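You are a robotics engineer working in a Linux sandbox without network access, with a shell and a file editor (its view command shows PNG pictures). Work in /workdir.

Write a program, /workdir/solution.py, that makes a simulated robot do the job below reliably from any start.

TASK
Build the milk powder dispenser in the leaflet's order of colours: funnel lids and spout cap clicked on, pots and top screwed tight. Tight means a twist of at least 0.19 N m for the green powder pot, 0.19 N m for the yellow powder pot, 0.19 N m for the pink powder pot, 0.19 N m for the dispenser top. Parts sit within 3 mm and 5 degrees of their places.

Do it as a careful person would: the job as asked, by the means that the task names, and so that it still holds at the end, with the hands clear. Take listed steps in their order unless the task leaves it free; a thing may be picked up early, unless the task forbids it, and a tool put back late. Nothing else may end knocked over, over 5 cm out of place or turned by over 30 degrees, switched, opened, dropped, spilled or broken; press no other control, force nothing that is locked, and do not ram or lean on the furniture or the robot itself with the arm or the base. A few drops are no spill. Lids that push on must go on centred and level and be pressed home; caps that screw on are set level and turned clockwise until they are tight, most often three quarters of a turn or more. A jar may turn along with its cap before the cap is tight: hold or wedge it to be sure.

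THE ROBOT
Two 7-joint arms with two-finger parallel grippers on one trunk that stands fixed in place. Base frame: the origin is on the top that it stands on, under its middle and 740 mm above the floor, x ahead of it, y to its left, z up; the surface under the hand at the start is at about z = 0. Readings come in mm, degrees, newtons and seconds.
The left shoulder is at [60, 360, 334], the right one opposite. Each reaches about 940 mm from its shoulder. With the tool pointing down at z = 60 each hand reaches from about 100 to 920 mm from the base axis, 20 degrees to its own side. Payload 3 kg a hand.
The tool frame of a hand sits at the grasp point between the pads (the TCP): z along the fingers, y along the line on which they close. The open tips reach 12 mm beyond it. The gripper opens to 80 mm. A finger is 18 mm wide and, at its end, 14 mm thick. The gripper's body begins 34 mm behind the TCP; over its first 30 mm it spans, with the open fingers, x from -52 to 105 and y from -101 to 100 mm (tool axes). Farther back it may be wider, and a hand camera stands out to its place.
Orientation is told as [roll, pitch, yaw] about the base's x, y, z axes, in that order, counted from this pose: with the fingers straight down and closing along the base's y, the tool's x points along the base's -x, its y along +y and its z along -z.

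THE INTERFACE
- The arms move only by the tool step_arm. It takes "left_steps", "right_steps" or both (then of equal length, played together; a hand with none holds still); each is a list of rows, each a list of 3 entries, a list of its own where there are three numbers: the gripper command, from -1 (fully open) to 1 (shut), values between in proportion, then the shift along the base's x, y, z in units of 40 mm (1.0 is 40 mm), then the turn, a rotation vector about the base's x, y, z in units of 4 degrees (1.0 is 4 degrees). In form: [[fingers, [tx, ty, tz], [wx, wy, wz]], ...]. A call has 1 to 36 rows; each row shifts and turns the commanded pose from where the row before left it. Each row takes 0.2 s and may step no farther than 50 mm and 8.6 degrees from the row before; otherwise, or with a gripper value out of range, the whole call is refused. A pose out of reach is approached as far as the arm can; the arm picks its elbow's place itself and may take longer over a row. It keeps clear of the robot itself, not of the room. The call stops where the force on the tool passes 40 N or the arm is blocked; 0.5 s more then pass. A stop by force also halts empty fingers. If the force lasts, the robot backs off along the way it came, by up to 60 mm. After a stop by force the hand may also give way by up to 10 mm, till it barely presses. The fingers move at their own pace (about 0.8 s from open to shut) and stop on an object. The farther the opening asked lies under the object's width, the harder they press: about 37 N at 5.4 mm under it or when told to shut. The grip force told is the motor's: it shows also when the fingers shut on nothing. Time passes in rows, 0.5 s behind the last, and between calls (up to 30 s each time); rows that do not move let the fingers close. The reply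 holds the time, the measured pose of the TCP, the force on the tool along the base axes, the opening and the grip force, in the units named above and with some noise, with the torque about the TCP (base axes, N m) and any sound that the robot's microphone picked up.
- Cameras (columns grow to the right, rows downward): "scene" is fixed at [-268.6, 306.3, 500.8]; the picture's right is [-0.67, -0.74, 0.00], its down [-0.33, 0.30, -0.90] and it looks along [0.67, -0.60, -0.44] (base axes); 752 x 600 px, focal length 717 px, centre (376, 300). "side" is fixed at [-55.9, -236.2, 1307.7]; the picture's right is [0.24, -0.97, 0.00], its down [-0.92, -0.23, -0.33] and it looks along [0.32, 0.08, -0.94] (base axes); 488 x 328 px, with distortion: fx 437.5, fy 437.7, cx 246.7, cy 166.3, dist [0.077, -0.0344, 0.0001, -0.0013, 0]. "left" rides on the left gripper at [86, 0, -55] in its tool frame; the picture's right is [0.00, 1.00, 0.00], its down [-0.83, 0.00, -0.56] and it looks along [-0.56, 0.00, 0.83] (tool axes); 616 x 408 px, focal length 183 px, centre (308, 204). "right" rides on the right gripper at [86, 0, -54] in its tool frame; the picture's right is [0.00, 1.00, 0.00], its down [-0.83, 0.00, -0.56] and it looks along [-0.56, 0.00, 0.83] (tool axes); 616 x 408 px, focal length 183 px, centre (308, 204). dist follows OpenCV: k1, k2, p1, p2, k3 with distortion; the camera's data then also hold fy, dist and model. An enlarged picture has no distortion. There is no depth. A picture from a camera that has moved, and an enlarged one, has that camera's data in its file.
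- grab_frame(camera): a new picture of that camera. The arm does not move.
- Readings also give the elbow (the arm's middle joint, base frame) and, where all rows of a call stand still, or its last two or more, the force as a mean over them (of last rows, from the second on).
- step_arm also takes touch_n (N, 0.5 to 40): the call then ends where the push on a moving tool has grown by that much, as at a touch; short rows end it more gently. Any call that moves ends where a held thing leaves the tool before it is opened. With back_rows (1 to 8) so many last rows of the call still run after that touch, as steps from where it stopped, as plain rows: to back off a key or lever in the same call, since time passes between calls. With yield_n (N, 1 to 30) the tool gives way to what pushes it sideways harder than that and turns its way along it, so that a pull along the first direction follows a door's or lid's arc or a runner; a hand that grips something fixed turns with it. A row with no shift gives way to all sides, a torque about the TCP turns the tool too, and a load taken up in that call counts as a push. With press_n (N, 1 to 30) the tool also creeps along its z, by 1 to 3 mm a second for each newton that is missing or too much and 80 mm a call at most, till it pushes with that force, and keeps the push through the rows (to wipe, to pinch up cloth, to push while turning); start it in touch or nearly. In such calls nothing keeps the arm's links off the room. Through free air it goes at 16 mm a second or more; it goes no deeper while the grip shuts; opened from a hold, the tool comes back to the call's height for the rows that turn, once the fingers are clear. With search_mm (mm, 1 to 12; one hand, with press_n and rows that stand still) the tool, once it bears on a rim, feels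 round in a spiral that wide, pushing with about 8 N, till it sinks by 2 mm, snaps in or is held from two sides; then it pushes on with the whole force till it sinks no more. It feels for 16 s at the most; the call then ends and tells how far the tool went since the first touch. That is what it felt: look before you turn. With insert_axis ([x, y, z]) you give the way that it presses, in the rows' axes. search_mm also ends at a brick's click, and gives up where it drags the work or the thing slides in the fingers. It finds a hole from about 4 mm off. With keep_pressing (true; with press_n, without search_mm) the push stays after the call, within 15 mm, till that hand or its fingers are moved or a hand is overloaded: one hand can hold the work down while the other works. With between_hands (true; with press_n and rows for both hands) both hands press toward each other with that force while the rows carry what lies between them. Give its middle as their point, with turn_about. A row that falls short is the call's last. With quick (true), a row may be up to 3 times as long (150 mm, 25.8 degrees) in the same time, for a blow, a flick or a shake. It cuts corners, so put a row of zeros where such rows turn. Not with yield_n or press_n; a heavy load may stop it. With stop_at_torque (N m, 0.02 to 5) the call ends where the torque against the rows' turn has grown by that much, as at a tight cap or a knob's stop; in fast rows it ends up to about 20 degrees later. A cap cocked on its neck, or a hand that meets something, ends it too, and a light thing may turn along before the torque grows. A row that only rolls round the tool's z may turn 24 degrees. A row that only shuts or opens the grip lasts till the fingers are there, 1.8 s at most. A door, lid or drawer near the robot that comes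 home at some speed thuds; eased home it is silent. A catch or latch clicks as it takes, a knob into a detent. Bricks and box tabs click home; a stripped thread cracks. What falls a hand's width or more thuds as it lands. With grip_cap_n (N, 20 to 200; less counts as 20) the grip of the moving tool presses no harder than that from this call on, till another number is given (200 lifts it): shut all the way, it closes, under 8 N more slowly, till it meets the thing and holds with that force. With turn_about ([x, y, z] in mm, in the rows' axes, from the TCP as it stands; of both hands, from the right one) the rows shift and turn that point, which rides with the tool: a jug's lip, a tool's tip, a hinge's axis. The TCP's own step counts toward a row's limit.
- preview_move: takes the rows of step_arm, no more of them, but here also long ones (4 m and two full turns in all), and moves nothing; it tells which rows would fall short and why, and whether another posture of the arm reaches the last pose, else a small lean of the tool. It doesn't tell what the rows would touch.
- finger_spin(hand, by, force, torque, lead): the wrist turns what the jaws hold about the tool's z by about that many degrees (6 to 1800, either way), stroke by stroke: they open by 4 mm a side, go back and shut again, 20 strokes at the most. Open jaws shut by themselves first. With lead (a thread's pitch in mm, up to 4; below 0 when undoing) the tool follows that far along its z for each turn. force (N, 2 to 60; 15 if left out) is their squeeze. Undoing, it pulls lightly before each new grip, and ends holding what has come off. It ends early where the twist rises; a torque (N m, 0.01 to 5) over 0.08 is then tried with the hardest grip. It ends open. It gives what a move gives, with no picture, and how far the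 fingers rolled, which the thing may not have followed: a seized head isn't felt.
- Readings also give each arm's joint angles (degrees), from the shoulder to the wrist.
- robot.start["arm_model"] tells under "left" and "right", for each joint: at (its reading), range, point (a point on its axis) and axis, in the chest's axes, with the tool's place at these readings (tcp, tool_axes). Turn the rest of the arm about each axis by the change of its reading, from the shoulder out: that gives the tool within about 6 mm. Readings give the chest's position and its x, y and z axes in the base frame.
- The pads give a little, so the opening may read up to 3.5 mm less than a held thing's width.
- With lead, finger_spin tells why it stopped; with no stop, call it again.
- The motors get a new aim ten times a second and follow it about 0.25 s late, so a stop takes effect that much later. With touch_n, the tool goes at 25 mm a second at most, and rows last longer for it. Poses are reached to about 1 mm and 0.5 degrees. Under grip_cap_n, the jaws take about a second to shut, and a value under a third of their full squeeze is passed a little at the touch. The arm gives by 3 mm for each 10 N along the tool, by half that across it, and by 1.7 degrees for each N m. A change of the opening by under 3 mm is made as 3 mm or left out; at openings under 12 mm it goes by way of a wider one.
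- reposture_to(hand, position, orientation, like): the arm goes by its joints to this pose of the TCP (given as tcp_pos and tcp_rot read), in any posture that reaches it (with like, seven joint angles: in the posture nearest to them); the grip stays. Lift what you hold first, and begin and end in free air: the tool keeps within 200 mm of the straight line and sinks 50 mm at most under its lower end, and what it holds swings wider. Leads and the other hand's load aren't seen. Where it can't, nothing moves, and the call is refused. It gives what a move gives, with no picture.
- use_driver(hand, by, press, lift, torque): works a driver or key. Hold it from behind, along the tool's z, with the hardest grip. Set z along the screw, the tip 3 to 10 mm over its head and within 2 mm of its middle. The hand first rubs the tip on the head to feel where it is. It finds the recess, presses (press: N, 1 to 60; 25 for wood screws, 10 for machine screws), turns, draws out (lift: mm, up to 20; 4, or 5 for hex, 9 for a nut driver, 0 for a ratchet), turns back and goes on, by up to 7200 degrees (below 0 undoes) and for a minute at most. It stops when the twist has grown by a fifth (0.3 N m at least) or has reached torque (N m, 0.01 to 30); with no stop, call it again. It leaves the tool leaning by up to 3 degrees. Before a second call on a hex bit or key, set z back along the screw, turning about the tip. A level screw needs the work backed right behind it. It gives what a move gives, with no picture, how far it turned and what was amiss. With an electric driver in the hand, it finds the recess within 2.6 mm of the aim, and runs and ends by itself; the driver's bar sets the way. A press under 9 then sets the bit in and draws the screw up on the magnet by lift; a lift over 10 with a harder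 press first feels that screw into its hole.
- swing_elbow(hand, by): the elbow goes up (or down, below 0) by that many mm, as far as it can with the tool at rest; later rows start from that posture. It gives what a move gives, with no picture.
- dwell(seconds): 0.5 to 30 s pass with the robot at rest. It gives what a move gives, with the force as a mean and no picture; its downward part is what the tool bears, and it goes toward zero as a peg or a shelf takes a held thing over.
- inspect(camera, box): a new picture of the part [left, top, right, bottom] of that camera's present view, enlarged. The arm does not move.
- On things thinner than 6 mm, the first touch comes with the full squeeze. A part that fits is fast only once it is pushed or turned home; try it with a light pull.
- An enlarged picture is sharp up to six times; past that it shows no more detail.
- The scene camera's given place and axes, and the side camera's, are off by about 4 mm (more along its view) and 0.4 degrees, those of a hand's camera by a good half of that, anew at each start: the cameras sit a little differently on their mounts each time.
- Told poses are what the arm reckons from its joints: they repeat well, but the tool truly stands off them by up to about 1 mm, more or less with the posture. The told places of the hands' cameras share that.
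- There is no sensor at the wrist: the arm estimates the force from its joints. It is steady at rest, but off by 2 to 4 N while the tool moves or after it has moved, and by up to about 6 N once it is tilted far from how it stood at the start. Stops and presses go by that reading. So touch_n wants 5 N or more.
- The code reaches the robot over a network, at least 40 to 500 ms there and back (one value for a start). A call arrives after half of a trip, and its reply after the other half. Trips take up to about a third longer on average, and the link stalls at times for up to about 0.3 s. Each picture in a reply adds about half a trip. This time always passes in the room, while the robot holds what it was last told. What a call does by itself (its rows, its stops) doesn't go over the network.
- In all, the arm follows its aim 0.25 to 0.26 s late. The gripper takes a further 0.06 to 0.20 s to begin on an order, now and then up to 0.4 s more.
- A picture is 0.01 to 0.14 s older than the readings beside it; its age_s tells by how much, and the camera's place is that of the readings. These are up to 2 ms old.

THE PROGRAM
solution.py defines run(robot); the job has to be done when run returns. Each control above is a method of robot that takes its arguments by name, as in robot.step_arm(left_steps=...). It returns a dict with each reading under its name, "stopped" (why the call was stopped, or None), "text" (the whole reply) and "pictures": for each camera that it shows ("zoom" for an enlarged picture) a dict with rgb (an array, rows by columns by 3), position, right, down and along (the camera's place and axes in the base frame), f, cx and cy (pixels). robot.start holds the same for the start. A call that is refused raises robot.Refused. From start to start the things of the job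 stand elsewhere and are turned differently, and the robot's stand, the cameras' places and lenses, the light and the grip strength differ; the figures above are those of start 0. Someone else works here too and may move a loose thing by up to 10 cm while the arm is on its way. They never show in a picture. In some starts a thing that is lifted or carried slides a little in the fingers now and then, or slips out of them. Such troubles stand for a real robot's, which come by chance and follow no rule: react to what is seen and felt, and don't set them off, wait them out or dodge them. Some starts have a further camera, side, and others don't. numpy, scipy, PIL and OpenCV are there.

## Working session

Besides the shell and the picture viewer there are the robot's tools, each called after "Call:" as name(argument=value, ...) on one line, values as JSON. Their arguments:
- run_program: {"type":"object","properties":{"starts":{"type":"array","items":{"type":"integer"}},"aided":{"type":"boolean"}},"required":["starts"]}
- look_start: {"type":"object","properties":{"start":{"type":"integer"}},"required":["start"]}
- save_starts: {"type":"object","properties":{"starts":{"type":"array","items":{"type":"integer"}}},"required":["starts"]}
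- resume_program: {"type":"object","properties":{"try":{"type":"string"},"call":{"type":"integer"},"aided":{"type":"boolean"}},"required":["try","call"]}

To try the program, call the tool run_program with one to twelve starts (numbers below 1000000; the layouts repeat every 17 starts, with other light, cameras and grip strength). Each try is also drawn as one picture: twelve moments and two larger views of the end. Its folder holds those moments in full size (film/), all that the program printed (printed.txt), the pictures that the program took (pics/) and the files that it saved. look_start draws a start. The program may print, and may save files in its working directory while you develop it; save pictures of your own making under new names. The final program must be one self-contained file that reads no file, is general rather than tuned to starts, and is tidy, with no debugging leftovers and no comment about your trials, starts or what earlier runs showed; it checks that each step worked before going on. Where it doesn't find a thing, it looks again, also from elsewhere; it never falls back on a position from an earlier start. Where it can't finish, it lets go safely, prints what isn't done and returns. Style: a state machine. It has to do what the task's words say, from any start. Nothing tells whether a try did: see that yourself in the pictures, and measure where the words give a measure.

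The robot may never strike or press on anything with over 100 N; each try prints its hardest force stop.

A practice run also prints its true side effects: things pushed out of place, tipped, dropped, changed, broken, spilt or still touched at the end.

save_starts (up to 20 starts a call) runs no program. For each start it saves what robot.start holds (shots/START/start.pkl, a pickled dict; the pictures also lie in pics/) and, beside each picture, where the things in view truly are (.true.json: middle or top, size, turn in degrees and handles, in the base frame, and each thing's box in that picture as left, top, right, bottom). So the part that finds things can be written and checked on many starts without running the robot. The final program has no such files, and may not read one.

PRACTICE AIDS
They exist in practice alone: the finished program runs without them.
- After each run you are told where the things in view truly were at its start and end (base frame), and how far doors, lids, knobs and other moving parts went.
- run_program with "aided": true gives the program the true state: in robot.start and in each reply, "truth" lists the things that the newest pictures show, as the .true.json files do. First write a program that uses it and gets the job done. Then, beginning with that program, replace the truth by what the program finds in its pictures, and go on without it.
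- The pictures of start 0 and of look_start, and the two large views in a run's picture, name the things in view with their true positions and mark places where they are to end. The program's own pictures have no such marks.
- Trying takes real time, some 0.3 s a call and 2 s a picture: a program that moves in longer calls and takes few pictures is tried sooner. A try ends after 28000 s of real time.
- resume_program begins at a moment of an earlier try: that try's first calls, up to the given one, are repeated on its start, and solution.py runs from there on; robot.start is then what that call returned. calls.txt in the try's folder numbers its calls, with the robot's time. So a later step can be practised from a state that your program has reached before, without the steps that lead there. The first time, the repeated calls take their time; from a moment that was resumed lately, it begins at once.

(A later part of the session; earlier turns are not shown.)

```bash
cd /workdir; wc -l src/*.py; cat src/00_head.py src/10_arm.py src/15_parts.py src/20_room.py
```

```text
   99 src/00_head.py
  151 src/10_arm.py
  174 src/15_parts.py
  172 src/20_room.py
  107 src/30_rig.py
  293 src/40_plan.py
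  149 src/45_view.py
  265 src/50_eyes.py
  549 src/60_job.py
 1959 total
"""Builds the milk powder dispenser with two arms. Units: mm, degrees, N, N m."""
from collections import Counter
from dataclasses import dataclass, field, replace
from itertools import islice, product

import cv2
import numpy as np
from scipy.optimize import minimize
from scipy.spatial.transform import Rotation

UP = np.array([0.0, 0.0, 1.0])


class Trouble(Exception):
    """A step did not work; the job looks at the table again and retries."""


class Refusal(Trouble):
    """The robot refused a call, and nothing moved."""


# ------------------------------------------------------------------ geometry

def _turn(angle, i, j):
    a = np.radians(np.asarray(angle, float))
    m = np.zeros(a.shape + (3, 3))
    m[..., 3 - i - j, 3 - i - j] = 1
    m[..., i, i] = m[..., j, j] = np.cos(a)
    m[..., j, i] = np.sin(a)
    m[..., i, j] = -np.sin(a)
    return m


def rot_x(angle):
    return _turn(angle, 1, 2)


def rot_y(angle):
    return _turn(angle, 2, 0)


def rot_z(angle):
    return _turn(angle, 0, 1)


def rot_vec(vector):
    return Rotation.from_rotvec(np.array(vector, float), degrees=True).as_matrix()


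def vec_of(matrix):
    return Rotation.from_matrix(np.array(matrix)).as_rotvec(degrees=True)


def angles_of(matrix):
    """Roll, pitch and yaw."""
    yaw = np.degrees(np.arctan2(matrix[1, 0], matrix[0, 0]))
    rest = rot_z(-yaw) @ matrix
    return np.r_[np.degrees(np.arctan2([-rest[1, 2], -rest[2, 0]], [rest[1, 1], rest[0, 0]])), yaw]


def wrap(angle):
    return (np.asarray(angle) + 180.0) % 360.0 - 180.0


def norm(vector):
    return np.linalg.norm(vector, axis=-1)


def unit(vector):
    return vector / np.maximum(norm(vector), 1e-9)[..., None]


def at(xy, z):
    return np.array([xy[0], xy[1], z], float)


TOOL_DOWN = np.diag([-1.0, 1.0, -1.0])


def tool_axes(yaw, lean=0.0):
    """Fingers down; a positive lean lowers the camera's side, 90 is level with the camera below."""
    return rot_z(yaw) @ TOOL_DOWN @ rot_y(-np.asarray(lean, float))


def balls(*capsules):
    """Rows of x, y, z, radius that fill capsules given as (end, end, radius)."""
    rows = []
    for a, b, radius in capsules:
        count = int(np.ceil(norm(np.subtract(b, a)) / (0.9 * radius))) + 1
        rows += [[*point, radius] for point in np.linspace(a, b, count)]
    return np.array(rows, float).reshape(-1, 4)


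def gap_between(a, b):
    """Least gap between each set of balls in a and the balls in b."""
    ca, cb = a[..., :3], b[..., :3]
    square = (ca * ca).sum(-1)[..., :, None] + (cb * cb).sum(-1)[..., None, :] - 2 * ca @ np.swapaxes(cb, -1, -2)
    return (np.sqrt(np.maximum(square, 0)) - a[..., :, None, 3] - b[..., None, :, 3]).min((-1, -2))


# ---------------------------------------------------------------------- arms

LINK_TABLE = ((0, 0, 0), (0, 0, -90), (0, 316, 90), (82.5, 0, 90), (-82.5, 384, -90), (0, 0, 90), (88, 0, 90))
TOOL_LENGTH = 207.0
JOINT_SIGN = np.array([1, 1, 1, -1, 1, -1, 1])
JOINT_ZERO = np.array([0, 0, 0, 0, 0, 180.0, 180.0])
JOINT_LEVER = np.radians([600, 700, 450, 550, 280, 260, 115])

FOOT = ((0, balls(((0, 0, -310), (0, 0, -230), 76), ((0, 0, -200), (0, 0, -100), 61),
                  ((-95, 35, -300), (-95, -35, -300), 62), ((-60, 0, -270), (-60, 0, -270), 72),
                  ((0, 78, -324), (-90, 78, -324), 26), ((0, -78, -324), (-90, -78, -324), 26))),
        (1, balls(((0, -70, 0), (0, 0, 0), 60), ((0, -50, -40), (0, 0, -120), 58))))
UPPER_ARM = ((2, balls(((0, 0, 70), (0, 0, 70), 60), ((0, -50, 45), (0, -120, 0), 58), ((0, -160, 0), (0, -200, 0), 58))),
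             (3, balls(((0, 0, -75), (82, 55, 0), 57), ((82, 0, 0), (82, 0, 0), 57))))
FOREARM = ((4, balls(((0, 0, 55), (-82, 75, 0), 57))),
           (5, balls(((0, 0, -260), (0, 0, -215), 56), ((0, 35, -185), (0, 72, -135), 42), ((0, 82, -105), (0, 88, -45), 38))))
WRIST = ((5, balls(((0, 45, 0), (0, 85, 0), 50))),
         (6, balls(((0, 0, -3), (44, 0, 0), 50), ((88, 40, 0), (88, -80, 0), 46))))
PALM = balls(((13, -91, -44), (13, 91, -44), 10), ((-13, -91, -44), (-13, 91, -44), 10),
             ((0, -74, -72), (0, 74, -72), 31),
             ((14, 87, -62), (16, 85, -92), 16), ((-14, 87, -62), (-16, 85, -92), 16),
             ((14, -87, -62), (16, -85, -92), 16), ((-14, -87, -62), (-16, -85, -92), 16),
             ((-40, 7, -53), (-40, 7, -72), 14), ((-40, -7, -53), (-40, -7, -72), 14),
             ((92, 0, -62), (92, 0, -62), 21), ((40, 0, -92), (70, 0, -77), 12),
             ((18, -65, -126), (-18, -65, -126), 25), ((0, 60, -112), (0, 88, -108), 19))
FINGER = np.array([[0, 7, 4, 9.5], [0, 9, -8, 10.5], [0, 16, -24, 13]], float)
MAST = balls(((0, 0, 0), (0, 0, 30), 57), ((-10, 0, 110), (-175, 0, 880), 26), ((-190, 0, 930), (-170, 0, 1000), 110),
             ((-100, 0, 102), (-20, 0, 102), 36), ((0, 14, 100), (62, 14, 100), 17), ((0, -14, 100), (62, -14, 100), 17))
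STAND_RADIUS, STAND_HEIGHT = 102.0, 150.0
NO_LOAD = np.zeros((0, 4))


def placed(local, pos, axes):
    """Balls given in a frame, in the base frame."""
    centres = pos[..., None, :] + local[:, :3] @ np.swapaxes(axes, -1, -2)
    return np.concatenate([centres, np.broadcast_to(local[:, 3:], centres.shape[:-1] + (1,))], -1)


class Arm:
    """Kinematics, shape and last readings of one arm. The left one mirrors the right one."""

    def __init__(self, name, start):
        model = start["arm_model"][name]
        self.name = name
        self.mirror = np.array([1.0, -1.0 if name == "left" else 1.0, 1.0])
        self.shoulder = np.array(model["point"][0]) + np.array(start["chest position"])
        self.low, self.high = np.array(model["range"]).T
        self.opening = 80.0
        self.load = NO_LOAD
        self.read(start)

    def read(self, reply):
        get = lambda key: np.array(reply[f"{self.name}_{key}"], float)
        self.pos, self.joints = get("tcp_pos"), get("joint angles")
        self.axes = Rotation.from_euler("xyz", get("tcp_rot"), degrees=True).as_matrix() @ TOOL_DOWN
        self.force, self.moment, self.width = get("wrist_force"), get("moment"), float(get("grip_width"))

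    def frames(self, joints):
        q = np.asarray(joints, float) * JOINT_SIGN + JOINT_ZERO
        axes = np.broadcast_to(np.diag(self.mirror), q.shape[:-1] + (3, 3))
        pos = np.broadcast_to(self.shoulder, q.shape[:-1] + (3,))
        chain = [(pos, axes)]
        for i, (a, d, twist) in enumerate(LINK_TABLE):
            pos = pos + a * axes[..., 0]
            axes = axes @ rot_x(twist) @ rot_z(q[..., i])
            pos = pos + d * axes[..., 2]
            chain.append((pos, axes))
        return chain + [(pos + TOOL_LENGTH * axes[..., 2], axes * self.mirror)]

    def tool(self, joints):
        return self.frames(joints)[-1]

    def slack(self, joints):
        """Degrees left to the nearest joint end."""
        return np.minimum(joints - self.low, self.high - joints).min(-1)

    def postures(self, pos, axes, step=6.0, slack=3.0):
        """Joint angles that reach one tool pose, sampled along the last joint."""
        last = np.arange(self.low[6] + slack + 1, self.high[6] - slack, step)
        axes = self.mirror[:, None] * axes * self.mirror
        wrist_axes = axes @ rot_z(-last - 180) @ rot_x(-90)
        back = TOOL_LENGTH * axes[:, 2] + 88 * wrist_axes[..., 0] - (pos - self.shoulder) * self.mirror
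        upper, fore = complex(-82.5, -316), complex(-82.5, 384)
        found = []
        with np.errstate(invalid="ignore"):
            bend = np.arccos((abs(upper) ** 2 + abs(fore) ** 2 - (back * back).sum(-1)) / (2 * abs(upper) * abs(fore)))
            heading = np.angle(fore) - bend
            reach = abs(upper) * np.exp(1j * heading) - fore
            q4 = wrap(np.degrees(np.angle(upper) - heading))
            local = np.einsum("nji,nj->ni", wrist_axes, back)
            roll = np.degrees(np.arcsin(local[:, 2] / reach.real))
            for q5 in (roll, wrap(180 - roll)):
                q6 = np.degrees(np.arctan2(reach.imag, reach.real * np.cos(np.radians(q5)))
                                - np.arctan2(local[:, 1], local[:, 0]))
                lower = rot_x(90) @ rot_z(q4) @ rot_x(-90) @ rot_z(q5) @ rot_x(90) @ rot_z(q6)
                m = wrist_axes @ np.swapaxes(lower, -1, -2)
                q1 = np.degrees(np.arctan2(m[:, 1, 2], m[:, 0, 2]))
                q2 = np.degrees(np.arccos(np.clip(m[:, 2, 2], -1, 1)))
                q3 = np.degrees(np.arctan2(m[:, 2, 1], -m[:, 2, 0]))
                j6 = wrap(107 - q6) + 73
                found.append(np.stack([q1, q2, q3, -q4, q5, j6, last], -1))
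                found.append(np.stack([wrap(q1 + 180), -q2, wrap(q3 + 180), -q4, q5, j6, last], -1))
            found = np.concatenate(found)
            return found[self.slack(found) >= slack]

    def jacobian(self, joints):
        """The tool's pose, and how each joint shifts it and turns it (a radian counts as 200 mm)."""
        chain = self.frames(joints)
        pos, axes = chain[-1]
        spin = np.stack([a[..., 2] for _, a in chain[1:8]], -2) * JOINT_SIGN[:, None] * self.mirror[1]
        lever = pos[..., None, :] - np.stack([p for p, _ in chain[1:8]], -2)
        return pos, axes, np.concatenate([np.cross(spin, lever), 200 * spin], -1)

    def agility(self, joints):
        """The tool's motion to a radian of the joints, in the direction where it is least."""
        return np.linalg.svd(self.jacobian(joints)[2], compute_uv=False)[..., -1]

    def follow(self, joints, shift=(0, 0, 0), turn=(0, 0, 0)):
        """Postures along a straight move, with the least joint motion as the robot picks them."""
        joints = np.array(joints, float)
        pos0, axes0 = self.tool(joints)
        count = int(np.ceil(max(np.max(norm(shift)) / 12, norm(turn) / 8, 1)))
        path = [joints]
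        for part in np.arange(1, count + 1) / count:
            for _ in range(2):
                pos, axes, jacobian = self.jacobian(joints)
                twist = np.radians(vec_of(rot_vec(part * np.array(turn)) @ axes0 @ np.swapaxes(axes, -1, -2)))
                error = np.concatenate([pos0 + part * np.array(shift) - pos, 200 * twist], -1)
                square = np.swapaxes(jacobian, -1, -2) @ jacobian + 4 * np.eye(6)
                joints = joints + np.degrees(jacobian @ np.linalg.solve(square, error[..., None]))[..., 0]
            path.append(joints)
        return np.stack(path, -2)

    def hand_balls(self, pos, axes, opening=None, load=None):
        """Palm first, then the fingers, then what they hold."""
        finger = FINGER + [0, (self.width if opening is None else opening) / 2, 0, 0]
        local = [PALM * [*self.mirror, 1], finger, finger * [1, -1, 1, 1], self.load if load is None else load]
        return placed(np.vstack(local), pos, axes)

    def link_balls(self, joints):
        """Balls of the foot, the upper arm, the forearm and the wrist, and the tool's pose."""
        chain = self.frames(joints)
        groups = [np.concatenate([placed(local, *chain[i]) for i, local in group], -2)
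                  for group in (FOOT, UPPER_ARM, FOREARM, WRIST)]
        return groups, chain[-1]

    def all_balls(self, joints=None, opening=None):
        groups, tool = self.link_balls(self.joints if joints is None else joints)
        return np.concatenate(groups + [self.hand_balls(*tool, opening)], -2)


# --------------------------------------------------------------------- parts

@dataclass(frozen=True)
class Kind:
    """A round part. Heights count from its foot; lands and seats from the foot of the part it goes on.

    Tipped over, it is gripped at its band. The profile lists radius, height and whether that corner shows as a line."""
    name: str
    radius: float
    height: float
    grip_height: float
    grip_width: float
    opening: float
    lands: float
    seats: float
    band: float
    screws: bool
    profile: tuple

    def grip_level(self, lean):
        """A leaning hand grips higher, as the corners of its pads hang lower."""
        return self.grip_height + (10 if self.screws or self is CAP else 4) * abs(np.sin(np.radians(lean)))

    def depth(self, up):
        """How far it reaches below its middle when its axis points that way."""
        radius, height, _ = np.array(self.profile).T
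        return (radius * norm(up[:2]) + (self.height / 2 - height) * up[2]).max()


POT = Kind("powder pot", 29.0, 52.0, 36.0, 57.0, 80.0, 13.4, 8.0, 22.0, True,
           ((0, 0, 0), (26.5, 0, 1), (29, 0, 1), (29.1, 16.4, 1), (28.7, 46.3, 1), (25.6, 46.3, 1), (24.7, 52, 1), (0, 52, 0)))
LID = Kind("funnel lid", 29.0, 24.0, 30.5, 18.5, 44.0, 47.0, 46.0, 3.5, False,
           ((0, 0, 0), (26.5, 0, 1), (29, 0, 1), (29, 7, 1), (25.7, 8.5, 0), (25.5, 13.5, 0), (24.2, 15.1, 1), (9.8, 17.2, 1),
            (9.8, 23, 0), (7.9, 24, 1), (0, 24, 0)))
CAP = Kind("spout cap", 13.5, 12.0, 14.5, 26.0, 50.0, 20.0, 17.5, 6.0, False,
           ((0, 0, 0), (11, 0, 1), (13.85, 0, 1), (13.55, 10.8, 0), (12.5, 12, 1), (0, 12, 0)))
TOP = Kind("dispenser top", 29.0, 28.0, 24.0, 57.0, 80.0, 13.4, 8.0, 9.0, True,
           ((0, 0, 0), (26.5, 0, 1), (29, 0, 1), (29.1, 20, 1), (27.7, 23, 0), (25, 26.6, 0), (21.8, 27.6, 0), (15, 28, 0), (0, 28, 0)))
LID_RIM = replace(LID, grip_width=54.0, opening=80.0)
HUES = {"blue": -119.0, "green": 135.0, "yellow": 80.0, "pink": 15.0}


@dataclass(eq=False)
class Part:
    """Foot and top are its levels when upright. One that has fallen may lie in any way until it is seen to stand."""
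    kind: Kind
    colour: str
    xy: np.ndarray = None
    foot: float = 0.0
    up: np.ndarray = field(default_factory=UP.copy)
    fallen: bool = False

    @property
    def name(self):
        return self.kind.name if self.colour == "white" else f"{self.colour} {self.kind.name}"

    @property
    def top(self):
        return self.foot + self.kind.height

    @property
    def middle(self):
        return at(self.xy, self.foot + self.kind.depth(self.up))

    @property
    def tipped(self):
        return self.up[2] < 0.5

    @property
    def inverted(self):
        return self.up[2] < -0.5

    @property
    def gripped_like(self):
        """A tipped lid is taken by its rim, not by its spout."""
        return LID_RIM if self.tipped and self.kind is LID else self.kind

    def grip_point(self, lean):
        if not self.tipped:
            return at(self.xy, self.foot + self.kind.grip_level(lean))
        band = self.middle + (self.kind.band - self.kind.height / 2) * self.up
        return at(band, band[2] + 8 if self.kind is not CAP else 16.5)

    def posts(self):
        """Upright cylinders that enclose the part: x, y, radius, top."""
        if self.tipped:
            radius = np.hypot(self.kind.radius, self.kind.height / 2 * norm(self.up[:2]))
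            return [[*self.xy, radius, self.kind.depth(self.up) + self.kind.depth(-self.up)]]
        if self.kind is LID:
            return [[*self.xy, 29.0, self.foot + 9], [*self.xy, 25.0, self.foot + 16], [*self.xy, 11.0, self.top]]
        return [[*self.xy, self.kind.radius, self.top]]


@dataclass
class Grip:
    """How a part sits in the hand: its foot and its upward axis in the tool frame."""
    part: Part
    foot: np.ndarray
    up: np.ndarray

    @property
    def lean(self):
        """The lean of the hand at which the part is upright."""
        return np.degrees(np.arctan2(-self.up[0], -self.up[2]))

    def balls(self):
        """The part and all that hangs under it."""
        part = self.part
        size = min(12.0, part.top / 2 + 1)
        across = np.array([np.cross([0, 1, 0], self.up), [0, 1, 0]])
        ring = rot_z(np.arange(0, 360, 45))[:, :2, 0] @ across * ((POT if part.foot else part.kind).radius - size + 1)
        levels = np.linspace(size - 1, part.top - size + 1, int(part.top / 30) + 1) - part.foot
        return np.array([[*(self.foot + level * self.up + point), size] for level in levels for point in ring])

    def tool_pose(self, foot, axes):
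        """The pose nearest to the given axes that sets the part upright with its foot there."""
        up = axes @ self.up
        swing = np.cross(up, UP)
        axes = rot_vec(unit(swing) * np.degrees(np.arctan2(norm(swing), up @ UP))) @ axes
        return foot - axes @ self.foot, axes


class Table:
    """What is known of the things on the table."""

    def __init__(self):
        self.parts = [Part(kind, colour) for colour in HUES for kind in (POT, LID)]
        self.parts += [Part(CAP, "white"), Part(TOP, "white")]
        self.stack = []
        self.vacated = []
        self.grip = None
        self.leaflet = None

    @property
    def held(self):
        return self.grip and self.grip.part

    def part(self, kind, colour):
        return next(p for p in self.parts if p.kind is kind and p.colour == colour)

    def loose(self):
        return [p for p in self.parts if p not in self.stack and p is not self.held]

    def lost(self):
        return [p for p in self.parts if p.xy is None and p is not self.held]

    def pile(self, part):
        """What stands on one axis with this part."""
        return self.stack if part in self.stack else [part]

    def place(self, part, point):
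        """Notes where a part stands, and with it all of its pile; None if that is not known."""
        for member in self.pile(part):
            member.xy = None if point is None else np.array(point[:2], float)

    def lose(self, part):
        """Notes that a part has fallen."""
        self.place(part, None)
        part.up, part.fallen = UP, len(self.pile(part)) == 1

    def seat_of(self, part):
        """The part of the stack that this one goes on."""
        return next(p for p in reversed(self.stack) if p.kind is (POT if part.kind is LID else LID) and p is not part)

    def mount(self, part):
        seat = self.seat_of(part)
        part.xy, part.foot = seat.xy, seat.foot + part.kind.seats
        self.stack.append(part)

    def posts(self, without=()):
        shown = [p for p in self.parts if p.xy is not None and p not in self.pile(self.held) and p not in without]
        return np.array([post for p in shown for post in p.posts()], float).reshape(-1, 4)


# ---------------------------------------------------------------------- room

LEAFLET_HALF_WIDTH = 210.0
LEAFLET_FOOT, LEAFLET_TOP = np.array([-90.0, 4.0]), np.array([60.0, 263.0])
LEAFLET_BACK = 98.0
WALL_BEARINGS = np.array([76.0, 90.0, 104.0, 166.0, 180.0, 194.0])


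@dataclass
class Leaflet:
    """The leaning card; its axes run to its right, toward the wall behind it, and up."""
    middle: np.ndarray
    yaw: float

    def local(self, points):
        return (points - at(self.middle, 0)) @ rot_z(self.yaw)

    def face(self, across, down):
        """Points of the printed face, by fractions of its width and height from the top left."""
        across, down = np.broadcast_arrays(np.asarray(across, float), np.asarray(down, float))
        side = LEAFLET_TOP + down[..., None] * (LEAFLET_FOOT - LEAFLET_TOP)
        local = np.concatenate([((2 * across - 1) * LEAFLET_HALF_WIDTH)[..., None], side], -1)
        return local @ rot_z(self.yaw).T + at(self.middle, 0)

    def distance(self, points):
        u, n, z = np.moveaxis(self.local(points), -1, 0)
        run, rise = unit(LEAFLET_TOP - LEAFLET_FOOT)
        front = (LEAFLET_FOOT[0] - n) * rise + (z - LEAFLET_FOOT[1]) * run
        section = np.maximum(np.maximum(front, z - LEAFLET_TOP[1] - 3), n - LEAFLET_BACK)
        beside = np.abs(u) - LEAFLET_HALF_WIDTH
        return np.hypot(np.maximum(section, 0), np.maximum(beside, 0)) + np.minimum(np.maximum(section, beside), 0)

    def walls(self, discs):
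        """Planes, as normal and offset, short of the walls behind the card and to its left.

        The card may stand askew, so each wall is taken in three turns, just beyond the card and these free discs."""
        feet = np.array([[-LEAFLET_HALF_WIDTH, LEAFLET_BACK, 0], [LEAFLET_HALF_WIDTH, LEAFLET_BACK, 0]])
        discs = np.vstack([discs, feet @ rot_z(self.yaw).T + at(self.middle, 20.0)])
        normals = rot_z(self.yaw + WALL_BEARINGS)[:, :2, 0]
        return np.c_[normals, (discs[:, :2] @ normals.T + discs[:, 2:]).max(0)]


def gap_to_posts(body, posts):
    """Least gap between each set of balls and upright cylinders, given as rows of x, y, radius, top."""
    x, y, radius, top = posts.T
    beside = np.hypot(body[..., 0:1] - x, body[..., 1:2] - y) - radius
    above = body[..., 2:3] - top
    outside = np.hypot(np.maximum(beside, 0), np.maximum(above, 0)) + np.minimum(np.maximum(beside, above), 0)
    return (outside - body[..., 3:]).min((-1, -2), initial=1e3)


@dataclass
class Scene:
    """What one arm has to keep clear of. Gaps are counted beyond a safety margin."""
    arm: Arm
    posts: np.ndarray
    stands: np.ndarray
    leaflet: Leaflet
    walls: np.ndarray
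    other: np.ndarray
    opening: float = None
    load: np.ndarray = None
    floor: float = None

    def _room_gap(self, body, margin):
        card = self.leaflet.distance(body[..., :3]) - margin
        walls = (self.walls[:, 2] - body[..., :2] @ self.walls[:, :2].T).min(-1)
        return (np.minimum(card, walls) - body[..., 3]).min(-1)

    def hand_gap(self, pos, axes):
        """Without a floor, the fingers and their load may go down to the table."""
        body = self.arm.hand_balls(pos, axes, self.opening, self.load)
        lowest = body[..., 2] - body[..., 3]
        above = lowest[..., :len(PALM)].min(-1) - 6 if self.floor is None else lowest.min(-1) - self.floor
        bare = body[..., :len(PALM) + 2 * len(FINGER), :]
        return np.min([gap_to_posts(body, self.posts) - 4, gap_to_posts(bare, self.stands) - 3, self._room_gap(body, 10), above,
                       gap_between(body, MAST) - 8, gap_between(body, self.other) - 8], 0)

    def gap(self, joints):
        joints = np.asarray(joints, float)
        if joints.ndim > 2 or len(joints) > 200:
            flat = joints.reshape(-1, 7)
            return np.concatenate([self.gap(flat[i:i + 200]) for i in range(0, len(flat), 200)]).reshape(joints.shape[:-1])
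        (foot, upper, fore, wrist), tool = self.arm.link_balls(joints)
        hand = self.arm.hand_balls(*tool, self.opening, self.load)
        links = np.concatenate([upper, fore, wrist], -2)
        trunk = np.concatenate([foot, upper], -2)
        return np.min([self.hand_gap(*tool), gap_to_posts(links, np.vstack([self.posts, self.stands])) - 12, self._room_gap(links, 18),
                       (links[..., 2] - links[..., 3]).min(-1) - (self.floor or 0) - 15,
                       gap_between(links, MAST) - 12, gap_between(links, self.other) - 20,
                       gap_between(np.concatenate([wrist, hand], -2), trunk) - 8,
                       gap_between(hand, fore) - 5], 0)

    def path_gap(self, paths):
        """Least gap along predicted straight moves; negative where a joint would run out."""
        return np.minimum(self.gap(paths).min(-1), 10 * (self.arm.slack(paths).min(-1) - 2))


class Route:
    """Joins two postures by free straight lines in joint space, with two trees grown toward each other."""
    SPREAD = np.array([60.0, 45, 50, 45, 60, 45, 70])

    def __init__(self, scene, start, goal):
        self.scene, self.ends = scene, np.array([start, goal])
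        self.end_gaps = scene.gap(self.ends)
        self.random = np.random.default_rng()
        self.wish = 0.0

    def find(self):
        """The postures after the start, or None."""
        for self.wish, rounds in ((16.0, 150), (0.0, 900)):
            trees = [[(self.ends[0], None)], [(self.ends[1], None)]]
            for turn in range(rounds):
                grown, met = trees[turn % 2], trees[1 - turn % 2]
                if turn:
                    self._grow(grown, self._sample(grown))
                if self._grow(met, grown[-1][0]):
                    path = self._branch(trees[0][-1])[::-1] + self._branch(trees[1][-1])[1:]
                    return self._shortened(path)[1:]
        return None

    def _spare(self, joints):
        """The gap beyond what is asked for; near a tight end, less is asked."""
        away = np.abs(joints[:, None] - self.ends) @ JOINT_LEVER
        return self.scene.gap(joints) - np.minimum((self.end_gaps - 2 + 0.02 * away).min(-1), self.wish)

    def _advance(self, a, b):
        """The farthest free posture on the line from a to b, and whether that is b."""
        line = np.linspace(a, b, int(np.abs(b - a) @ JOINT_LEVER / 20) + 2)
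        for first in range(0, len(line), 24):
            blocked = np.flatnonzero(self._spare(line[first:first + 24]) < 0)
            if len(blocked):
                return line[max(first + blocked[0] - 3, 0)], False
        return b, True

    def _sample(self, tree):
        """The freest of a few postures, near the tree or near the direct line."""
        if self.random.uniform() < 0.5:
            centre = tree[self.random.integers(len(tree))][0]
        else:
            centre = self.ends[0] + self.random.uniform() * (self.ends[1] - self.ends[0])
        aims = centre + self.random.uniform(0.15, 1.0) * self.SPREAD * self.random.normal(size=(8, 7))
        aims = np.clip(aims, self.scene.arm.low + 4, self.scene.arm.high - 4)
        return aims[np.argmax(np.minimum(self.scene.gap(aims), 60))]

    def _grow(self, tree, aim):
        near = tree[int(np.argmin(np.abs(np.array([node[0] for node in tree]) - aim) @ JOINT_LEVER))]
        end, arrived = self._advance(near[0], aim)
        if arrived or np.any(end != near[0]):
            tree.append((end, near))
        return arrived

    @staticmethod
    def _branch(node):
        chain = []
        while node:
            chain.append(node[0])
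            node = node[1]
        return chain

    def _shortened(self, path):
        if len(path) == 2:
            return path
        for _ in range(2):
            path = [*(p for a, b in zip(path, path[1:]) for p in np.linspace(a, b, 4)[:-1]), path[-1]][::-1]
            short, i = [path[0]], 0
            while i < len(path) - 1:
                i = next(j for j in range(len(path) - 1, i, -1) if j == i + 1 or self._advance(path[i], path[j])[1])
                short.append(path[i])
            path = short
        return path
```

```bash
cd /workdir; cat src/30_rig.py src/40_plan.py
```

```text
# -------------------------------------------------------------------- moving

class Rig:
    """The robot's controls, with the readings of both arms kept up to date."""

    def __init__(self, robot):
        self.robot = robot
        self.arms = [Arm(name, robot.start) for name in ("right", "left")]
        self.sounds = []

    def other(self, arm):
        return self.arms[arm is self.arms[0]]

    def call(self, control, **arguments):
        try:
            reply = getattr(self.robot, control)(**arguments)
        except self.robot.Refused as refusal:
            raise Refusal(f"{control} was refused: {refusal}") from refusal
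        if "left_tcp_pos" in reply:
            for arm in self.arms:
                arm.read(reply)
        self.sounds += [line for line in reply["text"].split("\n") if line.startswith("heard")]
        return reply

    def heard(self, *words):
        return any(word in sound for sound in self.sounds for word in words)

    def step(self, arm, shift=(0, 0, 0), turn=(0, 0, 0), pace=20.0, spin=8.0, rows=1, may_stop=False, **options):
        """Shifts and turns the tool evenly. Tells whether the move was stopped early."""
        count = int(np.ceil(max(norm(shift) / pace, norm(turn) / spin, rows)))
        row = [float(1 - arm.opening / 40), (np.array(shift) / count / 40).tolist(), (np.array(turn) / count / 4).tolist()]
        for done in range(0, count, 36):
            reply = self.call("step_arm", **{f"{arm.name}_steps": [row] * min(36, count - done)}, **options)
            if reply["stopped"] and not may_stop:
                raise Trouble(f"the {arm.name} hand was stopped: {reply['stopped']}")
            if "out of reach" in reply["text"]:
                raise Trouble(f"the {arm.name} hand fell short")
            if reply["stopped"]:
                return True
        return False

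    def move(self, arm, pos, axes=None, **options):
        """Straight move to a pose."""
        turn = np.zeros(3) if axes is None else vec_of(axes @ arm.axes.T)
        return self.step(arm, pos - arm.pos, turn, **options)

    def settle(self, arm, pos, axes, within=0.5):
        """Straight move, repeated until the measured pose agrees."""
        for _ in range(3):
            if norm(pos - arm.pos) <= within and norm(vec_of(axes @ arm.axes.T)) <= within:
                break
            self.move(arm, pos, axes, pace=12.0)

    def grip(self, arm, opening, **options):
        arm.opening = opening
        self.step(arm, **options)

    def travel(self, scene, goal):
        """Goes along a free route to a posture. Tells whether there was one that the robot accepts."""
        arm = scene.arm
        for _ in range(2):
            route = Route(scene, arm.joints, goal).find()
            if route is None:
                return False
            for end in route:
                if len(arm.load):
                    self.glide(scene, end)
                if not self.reposture(arm, arm.joints, end):
                    break
            else:
                return True
        return False

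    def glide(self, scene, end):
        """Carries a load slowly toward a posture, in straight moves, as far as those are free and lead there."""
        arm = scene.arm
        needed = min(scene.gap([arm.joints, end]).min() - 2, 8)
        for aim in np.linspace(arm.joints, end, int(np.abs(end - arm.joints).max() / 90) + 2)[1:]:
            pos, axes = arm.tool(aim)
            path = arm.follow(arm.joints, pos - arm.pos, vec_of(axes @ arm.axes.T))
            onward = np.linspace(path[-1], aim, 5)
            if (scene.path_gap(np.vstack([path, onward])) < needed or np.abs(path[-1] - aim).max() > 40
                    or arm.agility(path).min() < 15):
                return
            self.move(arm, pos, axes, pace=24.0)

    def reposture(self, arm, start, end):
        """One line in joint space, in pieces that keep the tool's track straight and a load slow. False if refused."""
        span = np.abs(end - start)
        if span.max() < 0.5:
            return True
        track = arm.tool(np.linspace(start, end, 9))[0]
        if norm(track - np.linspace(track[0], track[-1], 9)).max() < 40 and span[:6].max() < (22 if len(arm.load) else 70):
            pos, axes = arm.tool(end)
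            try:
                reply = self.call("reposture_to", hand=arm.name, position=pos.tolist(),
                                  orientation=angles_of(axes @ TOOL_DOWN).tolist(), like=end.tolist())
            except Refusal:
                if span[:6].max() < 6:
                    return False
            else:
                if reply["stopped"] or norm(arm.pos - pos) > 8:
                    raise Trouble(f"the {arm.name} arm did not arrive: {reply['stopped']}")
                return True
        middle = (start + end) / 2
        return self.reposture(arm, start, middle) and self.reposture(arm, middle, end)


# ------------------------------------------------------------------ planning

HOVER = 60.0
TRAVEL_FLOOR = 54.0
LOOKOUT_HEIGHT = 480.0
PEEK = np.array([-52.0, 0.0, 38.0])
STROKE = 185.0
TWIST_ROOM = 36.0
STANDOFF = 65.0
HOLD_BELOW = 11.0
SHOULDER_ROOM, PART_ROOM = 175.0, 125.0
YAWS = np.arange(-180.0, 180.0, 15.0)
LEANS = (15.0, -15.0, 30.0, -30.0, -45.0, -60.0)
RIGHTS_ITSELF = 32.0


@dataclass
class Way:
    """A way to do something with one arm; its path begins where the arm has to travel to."""
    score: float
    arm: Arm
    axes: np.ndarray
    path: np.ndarray


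def lean_of(axes):
    return np.degrees(np.arctan2(-axes[2, 0], -axes[2, 2]))


def nearest_lean(lean):
    """The lean that a hand can take near the table."""
    return np.clip(lean, min(LEANS), max(LEANS))


def back_off(axes):
    """Along the fingers, until they are higher than any loose part."""
    return HOVER * axes[..., 2] / axes[..., 2:, 2]


def peek_shift(axes):
    """From where a held part lands to where the hand's camera sees the stack past it."""
    return PEEK[0] * unit(axes[..., 0] * [1, 1, 0]) + PEEK[2] * UP


class Planner:
    """Picks arms, postures and places that keep clear of everything known."""

    def __init__(self, rig, table):
        self.rig, self.table = rig, table

    def scene(self, arm, without=(), other=None, **options):
        """By default the other arm counts as it stands."""
        other = self.rig.other(arm).all_balls() if other is None else other
        stands = np.array([[*each.shoulder[:2], STAND_RADIUS, STAND_HEIGHT] for each in self.rig.arms])
        return Scene(arm, self.table.posts(without), stands, self.table.leaflet, self.walls(), other, **options)

    def walls(self):
        known = [p.xy for p in self.table.parts if p.xy is not None] + self.table.vacated
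        discs = [[*arm.shoulder[:2], SHOULDER_ROOM] for arm in self.rig.arms] + [[*xy, PART_ROOM] for xy in known]
        return self.table.leaflet.walls(discs)

    def scene_alone(self, arm, without=(), **options):
        """The other arm is taken to make way, so only its foot and shoulder count."""
        other = self.rig.other(arm)
        foot = np.vstack([placed(FOOT[0][1], *other.frames(other.joints)[0]), [*other.shoulder, 95.0]])
        return self.scene(arm, without, foot, **options)

    @staticmethod
    def _comfort(arm, paths):
        """Prefers room at the joints' ends, no singular posture, the elbow up, and little motion, most of all with a load."""
        first = paths[:, 0]
        elbow = arm.frames(first)[4][0][:, 2]
        return (0.4 * np.minimum(arm.slack(paths).min(-1), 15) - 0.8 * np.maximum(40 - arm.agility(paths).min(-1), 0)
                - 0.03 * np.maximum(560 - elbow, 0) - 0.03 * np.abs(first[:, 2])
                - (0.006 if len(arm.load) else 0.003) * (np.abs(first - arm.joints) @ JOINT_LEVER))

    def _ways(self, scene, poses, approach, step=8.0, keep=240):
        """Free ways into the given tool poses, best first. approach(joints, axes) gives the paths to check."""
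        arm = scene.arm
        poses = [(pos, axes) for pos, axes in poses if scene.hand_gap(pos, axes) > 0]
        found = [(axes, joints) for pos, axes in poses for joints in arm.postures(pos, axes, step)]
        if not found:
            return []
        axes, joints = (np.array(column) for column in zip(*found))
        gap = scene.gap(joints)
        rank = np.where(gap > 0, np.minimum(gap, 18) + self._comfort(arm, joints[:, None]), -np.inf)
        best = [i for i in np.argsort(-rank)[:keep] if gap[i] > 0]
        if not best:
            return []
        paths = approach(joints[best], axes[best])
        gap = scene.path_gap(paths)
        score = np.minimum(gap, 18) + self._comfort(arm, paths)
        return [Way(score[k], arm, axes[best[k]], paths[k]) for k in np.argsort(-score) if gap[k] > 0]

    def _descents(self, scene, poses):
        return self._ways(scene, poses, lambda joints, axes: scene.arm.follow(joints, back_off(axes))[:, ::-1])

    def grasps(self, arm, part, xy=None, lean=0.0, without=()):
        """Ways to take a part from above, with all of its pile, or to set it down at xy."""
        level, up = part.kind.grip_level(lean), tool_axes(0.0, lean)[2]
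        load = Grip(part, -level * up, up).balls() if lean else NO_LOAD
        scene = self.scene_alone(arm, [*self.table.pile(part), *without], opening=part.kind.opening, load=load)
        pos = at(part.xy if xy is None else xy, part.foot + level)
        return self._descents(scene, [(pos, tool_axes(yaw, lean)) for yaw in YAWS])

    def pickups(self, arm, part):
        """Ways to take a tipped part across its axis; one on its side so that the hand can lean it upright."""
        heading, ways = np.degrees(np.arctan2(part.up[1], part.up[0])), []
        scene = self.scene_alone(arm, [part], opening=part.gripped_like.opening)
        for lean in (0.0, *LEANS):
            for axes in tool_axes(heading + YAWS, lean):
                upright = Grip(part, np.zeros(3), part.up @ axes).lean
                askew = abs(lean if part.inverted else upright - nearest_lean(upright))
                if abs(part.up @ axes[:, 1]) < 0.15 and askew < RIGHTS_ITSELF:
                    found = self._descents(scene, [(part.grip_point(lean), axes)])
                    ways += [replace(way, score=way.score - 0.2 * askew) for way in found[:8]]
        return ways

    def uprightings(self, arm):
        """Ways to bring a tipped part down to the table, as nearly upright as the hand can lean."""
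        grip = self.table.grip
        axes, half = tool_axes(0.0, nearest_lean(grip.lean)), grip.part.kind.height / 2
        level = max(grip.part.kind.depth(axes @ grip.up) - axes[2] @ (grip.foot + half * grip.up), 30.0)
        for xy in self.nearest_spots(arm):
            ways = self._descents(self.scene_alone(arm, opening=80.0), [(at(xy, level), rot_z(yaw) @ axes) for yaw in YAWS])
            if ways and ways[0].score > -4:
                return ways
        return []

    def takings(self, giver, joints):
        """Ways for the other hand to take the top of what the giver holds out in this posture."""
        taker, grip = self.rig.other(giver), self.table.grip
        pos, axes = giver.tool(joints)
        up = axes @ grip.up
        facing = np.c_[np.cross(up, axes[:, 1]), axes[:, 1], -up]
        poses = [(pos + axes @ grip.foot + grip.part.kind.grip_height * up, facing @ rot_z(roll)) for roll in (60, 90, 120, -60, -90, -120)]
        scene = self.scene(taker, other=giver.all_balls(joints)[:-len(giver.load)], opening=grip.part.kind.opening, floor=TRAVEL_FLOOR)
        return self._ways(scene, poses, lambda joints, axes: taker.follow(joints, -STANDOFF * axes[..., 2])[:, ::-1], keep=40)

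    def handovers(self, giver):
        """Ways to hold an upside-down part out to the other hand, as low as there is room for both."""
        scene = self.scene_alone(giver, floor=TRAVEL_FLOOR)
        turns = [tool_axes(giver.mirror[1] * yaw, 90.0) @ rot_z(roll) for yaw in (45, 70, 95) for roll in range(0, 360, 45)]
        for level, x, y in product((200.0, 290.0, 380.0), (400.0, 300.0), (0.0, -130.0, 130.0)):
            ways = self._ways(scene, [(np.array([x, y, level]), axes) for axes in turns],
                              lambda joints, axes: giver.follow(joints, -STANDOFF * axes[..., 2]), keep=60)
            ways = [way for way in ways[:40:4] if way.score > 5 and any(each.score > 0 for each in self.takings(giver, way.path[0]))]
            if ways:
                return ways
        return []

    def fittings(self, arm, part, xy, foot):
        """Ways to bring a part onto the stack and, if it screws, through one stroke."""
        def approach(joints, axes):
            above = arm.follow(joints, PEEK[2] * UP)
            aside = arm.follow(above[:, -1], peek_shift(axes) * [1, 1, 0])
            turned = arm.follow(joints, turn=-STROKE * UP)[:, ::3] if part.kind.screws else joints[:, None]
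            return np.concatenate([aside[:, ::-2], above[:, ::-2], turned], 1)

        scene = self.scene_alone(arm, [part, *self.table.stack], opening=part.kind.opening, load=NO_LOAD)
        pos = at(xy, foot + part.kind.grip_height)
        return self._ways(scene, [(pos, tool_axes(yaw)) for yaw in YAWS[::2]], approach, step=10.0, keep=120)

    def holds(self, turner, joints, part):
        """Ways for the other hand to take the lid under a part from the side, the least lift of the stack first.

        Each comes with the turner's roll before it grips and with that lift. The holder waits clear of the
        turner and above the loose parts until the stack is lifted."""
        def approach(joints, axes):
            back = holder.follow(joints, -STANDOFF * axes[..., 2])
            wait = holder.follow(back[:, -1], rise * UP - farther * axes[..., 2])
            return np.concatenate([back[:, :-1:2], wait[:, :-1:2], wait[:, -1:]], 1)[:, ::-1]

        holder, level = self.rig.other(turner), part.foot - HOLD_BELOW
        own = self.scene_alone(turner, self.table.stack, opening=part.kind.opening)
        for lift in np.arange(max(0.0, 122 - level), max(231 - level, 45), 22.0):
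            found = []
            rise = max(0.0, 172 - level - lift)
            poses = [(at(part.xy, level + lift), tool_axes(yaw, 90.0)) for yaw in YAWS]
            for roll in (0.0, 45.0, 90.0, 135.0, 180.0):
                rolled = turner.follow(joints, turn=roll * UP)
                lifted = turner.follow(rolled[-1], lift * UP)
                twisted = turner.follow(lifted[-1], turn=-TWIST_ROOM * UP)
                if own.path_gap(np.concatenate([rolled, lifted, twisted])) <= 0:
                    continue
                other = np.concatenate(turner.all_balls(twisted[[0, -1]], part.kind.grip_width))
                scene = self.scene(holder, self.table.stack, other, opening=80.0)
                before = self.scene(holder, (), np.concatenate(turner.all_balls(lifted[::3])), opening=80.0)
                for farther in (0.0, 40.0, 80.0):
                    ways = self._ways(scene, poses, approach, keep=40)
                    clear = [way for way in ways[:12] if before.gap(way.path[:1])[0] > 2]
                    if clear or not ways:
                        found += [(roll, lift, way) for way in clear[:2]]
                        break
            yield from sorted(found, key=lambda option: -option[2].score)

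    def lookouts(self, arm, xy, yaw):
        return self._ways(self.scene_alone(arm), [(at(xy, LOOKOUT_HEIGHT), tool_axes(yaw))],
                          lambda joints, axes: joints[:, None], step=4.0)

    def rolls(self, arm, part):
        """Ways to hover over a part with room for half a turn of the hand."""
        poses = [(at(part.xy, POT.grip_height + HOVER), tool_axes(yaw)) for yaw in YAWS[::2]]
        return self._ways(self.scene_alone(arm), poses, lambda joints, axes: arm.follow(joints, turn=-180 * UP)[:, ::2])

    def ways_out(self, arm, needed):
        """Postures, the hand high and pointing down, that keep this arm out of the space that the other one needs."""
        options = np.array([[swing, tilt, 0, slope - tilt, 0, 180 - slope, -45] for swing in range(-120, 121, 10)
                            for tilt in (-35, -20, -5, 10) for slope in (65, 80, 95)], float)
        gap = self.scene(arm, floor=TRAVEL_FLOOR).gap(options)
        options, gap = options[gap > 0], gap[gap > 0]
        away = np.array([gap_between(body, needed) for body in arm.all_balls(options)])
        score = np.minimum(away, 170) + 2 * np.minimum(gap, 25) - 0.02 * (np.abs(options - arm.joints) @ JOINT_LEVER)
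        return options[np.argsort(-score)[:9:4]]

    def free_spots(self, part, room):
        """Places between the robot and the things that were found, so on the table, with room around them."""
        pile = self.table.pile(part)
        known = [p.xy for p in self.table.parts if p.xy is not None] + [arm.shoulder[:2] for arm in self.rig.arms]
        known += list(self.table.leaflet.face([0, 1], 1)[:, :2]) + self.table.vacated
        hull = cv2.convexHull(np.array(known, np.float32))
        grid = np.stack(np.meshgrid(np.arange(120.0, 700, 20), np.arange(-500.0, 400, 20)), -1).reshape(-1, 2)
        grid = np.vstack([part.xy, grid[[cv2.pointPolygonTest(hull, tuple(xy), True) > 10 for xy in grid]]])
        posts = self.table.posts(pile)
        free = (norm(grid[:, None] - posts[:, :2]) - posts[:, 2]).min(-1, initial=1e3) - pile[0].kind.radius
        points = np.c_[grid, np.full(len(grid), 100.0)]
        fixed = np.minimum(self.table.leaflet.distance(points), norm(grid) - 80)
        return grid[(free >= room) & (fixed >= 135)]

    def _reach_margin(self, spots):
        """How well places lie in the reach of both arms."""
        reach = np.array([norm(spots - arm.shoulder[:2]) for arm in self.rig.arms])
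        return np.minimum(reach.min(0) - 300, 760 - reach.max(0))

    def cramp(self, turner, part, spots):
        """What it costs that the other arm has to fold up, to hold a stack at these spots while this one turns."""
        return 0.15 * part.kind.screws * np.maximum(570 - norm(spots - self.rig.other(turner).shoulder[:2]), 0)

    def better_spot(self, arm, part, lean, takers):
        """Where this leaning hand can set a part down for one of the takers to lift it straight."""
        spots = self.free_spots(part, 22.0)
        spots = spots[norm(spots - self.table.stack[0].xy) > 125]
        rank = np.minimum(self._reach_margin(spots), 60) - 0.1 * norm(spots - part.xy)
        for xy in spots[np.argsort(-rank)][:60:3]:
            straight = [way for taker in takers for way in self.grasps(taker, part, xy)[:1]]
            if any(way.score > 4 for way in straight) and self.grasps(arm, part, xy, lean):
                return xy
        return None

    def nearest_spots(self, arm):
        """Free places for what the arm holds."""
        spots = self.free_spots(self.table.held, 26.0)[1:]
        return spots[np.argsort(norm(spots - arm.pos[:2]))][:200:5]

    def spare_spot(self, arm):
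        """The nearest place where the arm can set down what it holds."""
        grip = self.table.grip
        for xy in self.nearest_spots(arm):
            if self.grasps(arm, grip.part, xy, grip.lean):
                return xy
        raise Trouble(f"there is no place to set the {grip.part.name} down")

    def _passage(self, spots, part, height, without):
        """How well a part can still be fetched if a stack of that height stands at these spots."""
        for lean in (0.0, *LEANS):
            options = [self.grasps(arm, part, lean=lean, without=without) for arm in self.rig.arms]
            marks = []
            for way in (way for ways in options for way in ways[::len(ways) // 40 + 1]):
                body = way.arm.all_balls(way.path[-1])
                body = body[body[:, 2] - body[:, 3] < height + 10]
                gap = (norm(spots[:, None] - body[:, :2]) - body[:, 3]).min(-1) - POT.radius - 8
                marks.append(np.clip(gap, -30, 30) - max(0.0, 10 - way.score) - self.cramp(way.arm, part, spots))
            if marks:
                return np.max(marks, 0)
        return np.full(len(spots), 30.0)

    def site(self, steps, shunned):
        """Where the stack shall stand: in easy reach of both arms, and in the way of no part that is fetched later."""
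        base = steps[0]
        spots = self.free_spots(base, 14.0)
        for xy in shunned:
            spots = spots[norm(spots - xy) > 70]
        spots = spots[self._reach_margin(spots) > 0]
        if not len(spots):
            raise Trouble("there is no free place to build on")
        marks = [self._passage(spots, part, 25.0 + 27 * i + 18 * (i > 1), steps[:i])
                 for i, part in enumerate(steps) if part not in self.table.stack]
        marks = np.array(marks + [np.full(len(spots), 30.0)])
        ease = np.minimum(self._reach_margin(spots), 60)
        stays = norm(spots - base.xy) < 1
        return spots[np.argmax(marks.min(0) + 0.1 * marks.sum(0) + 0.2 * ease + 6 * len(self.table.stack) * stays)]
```

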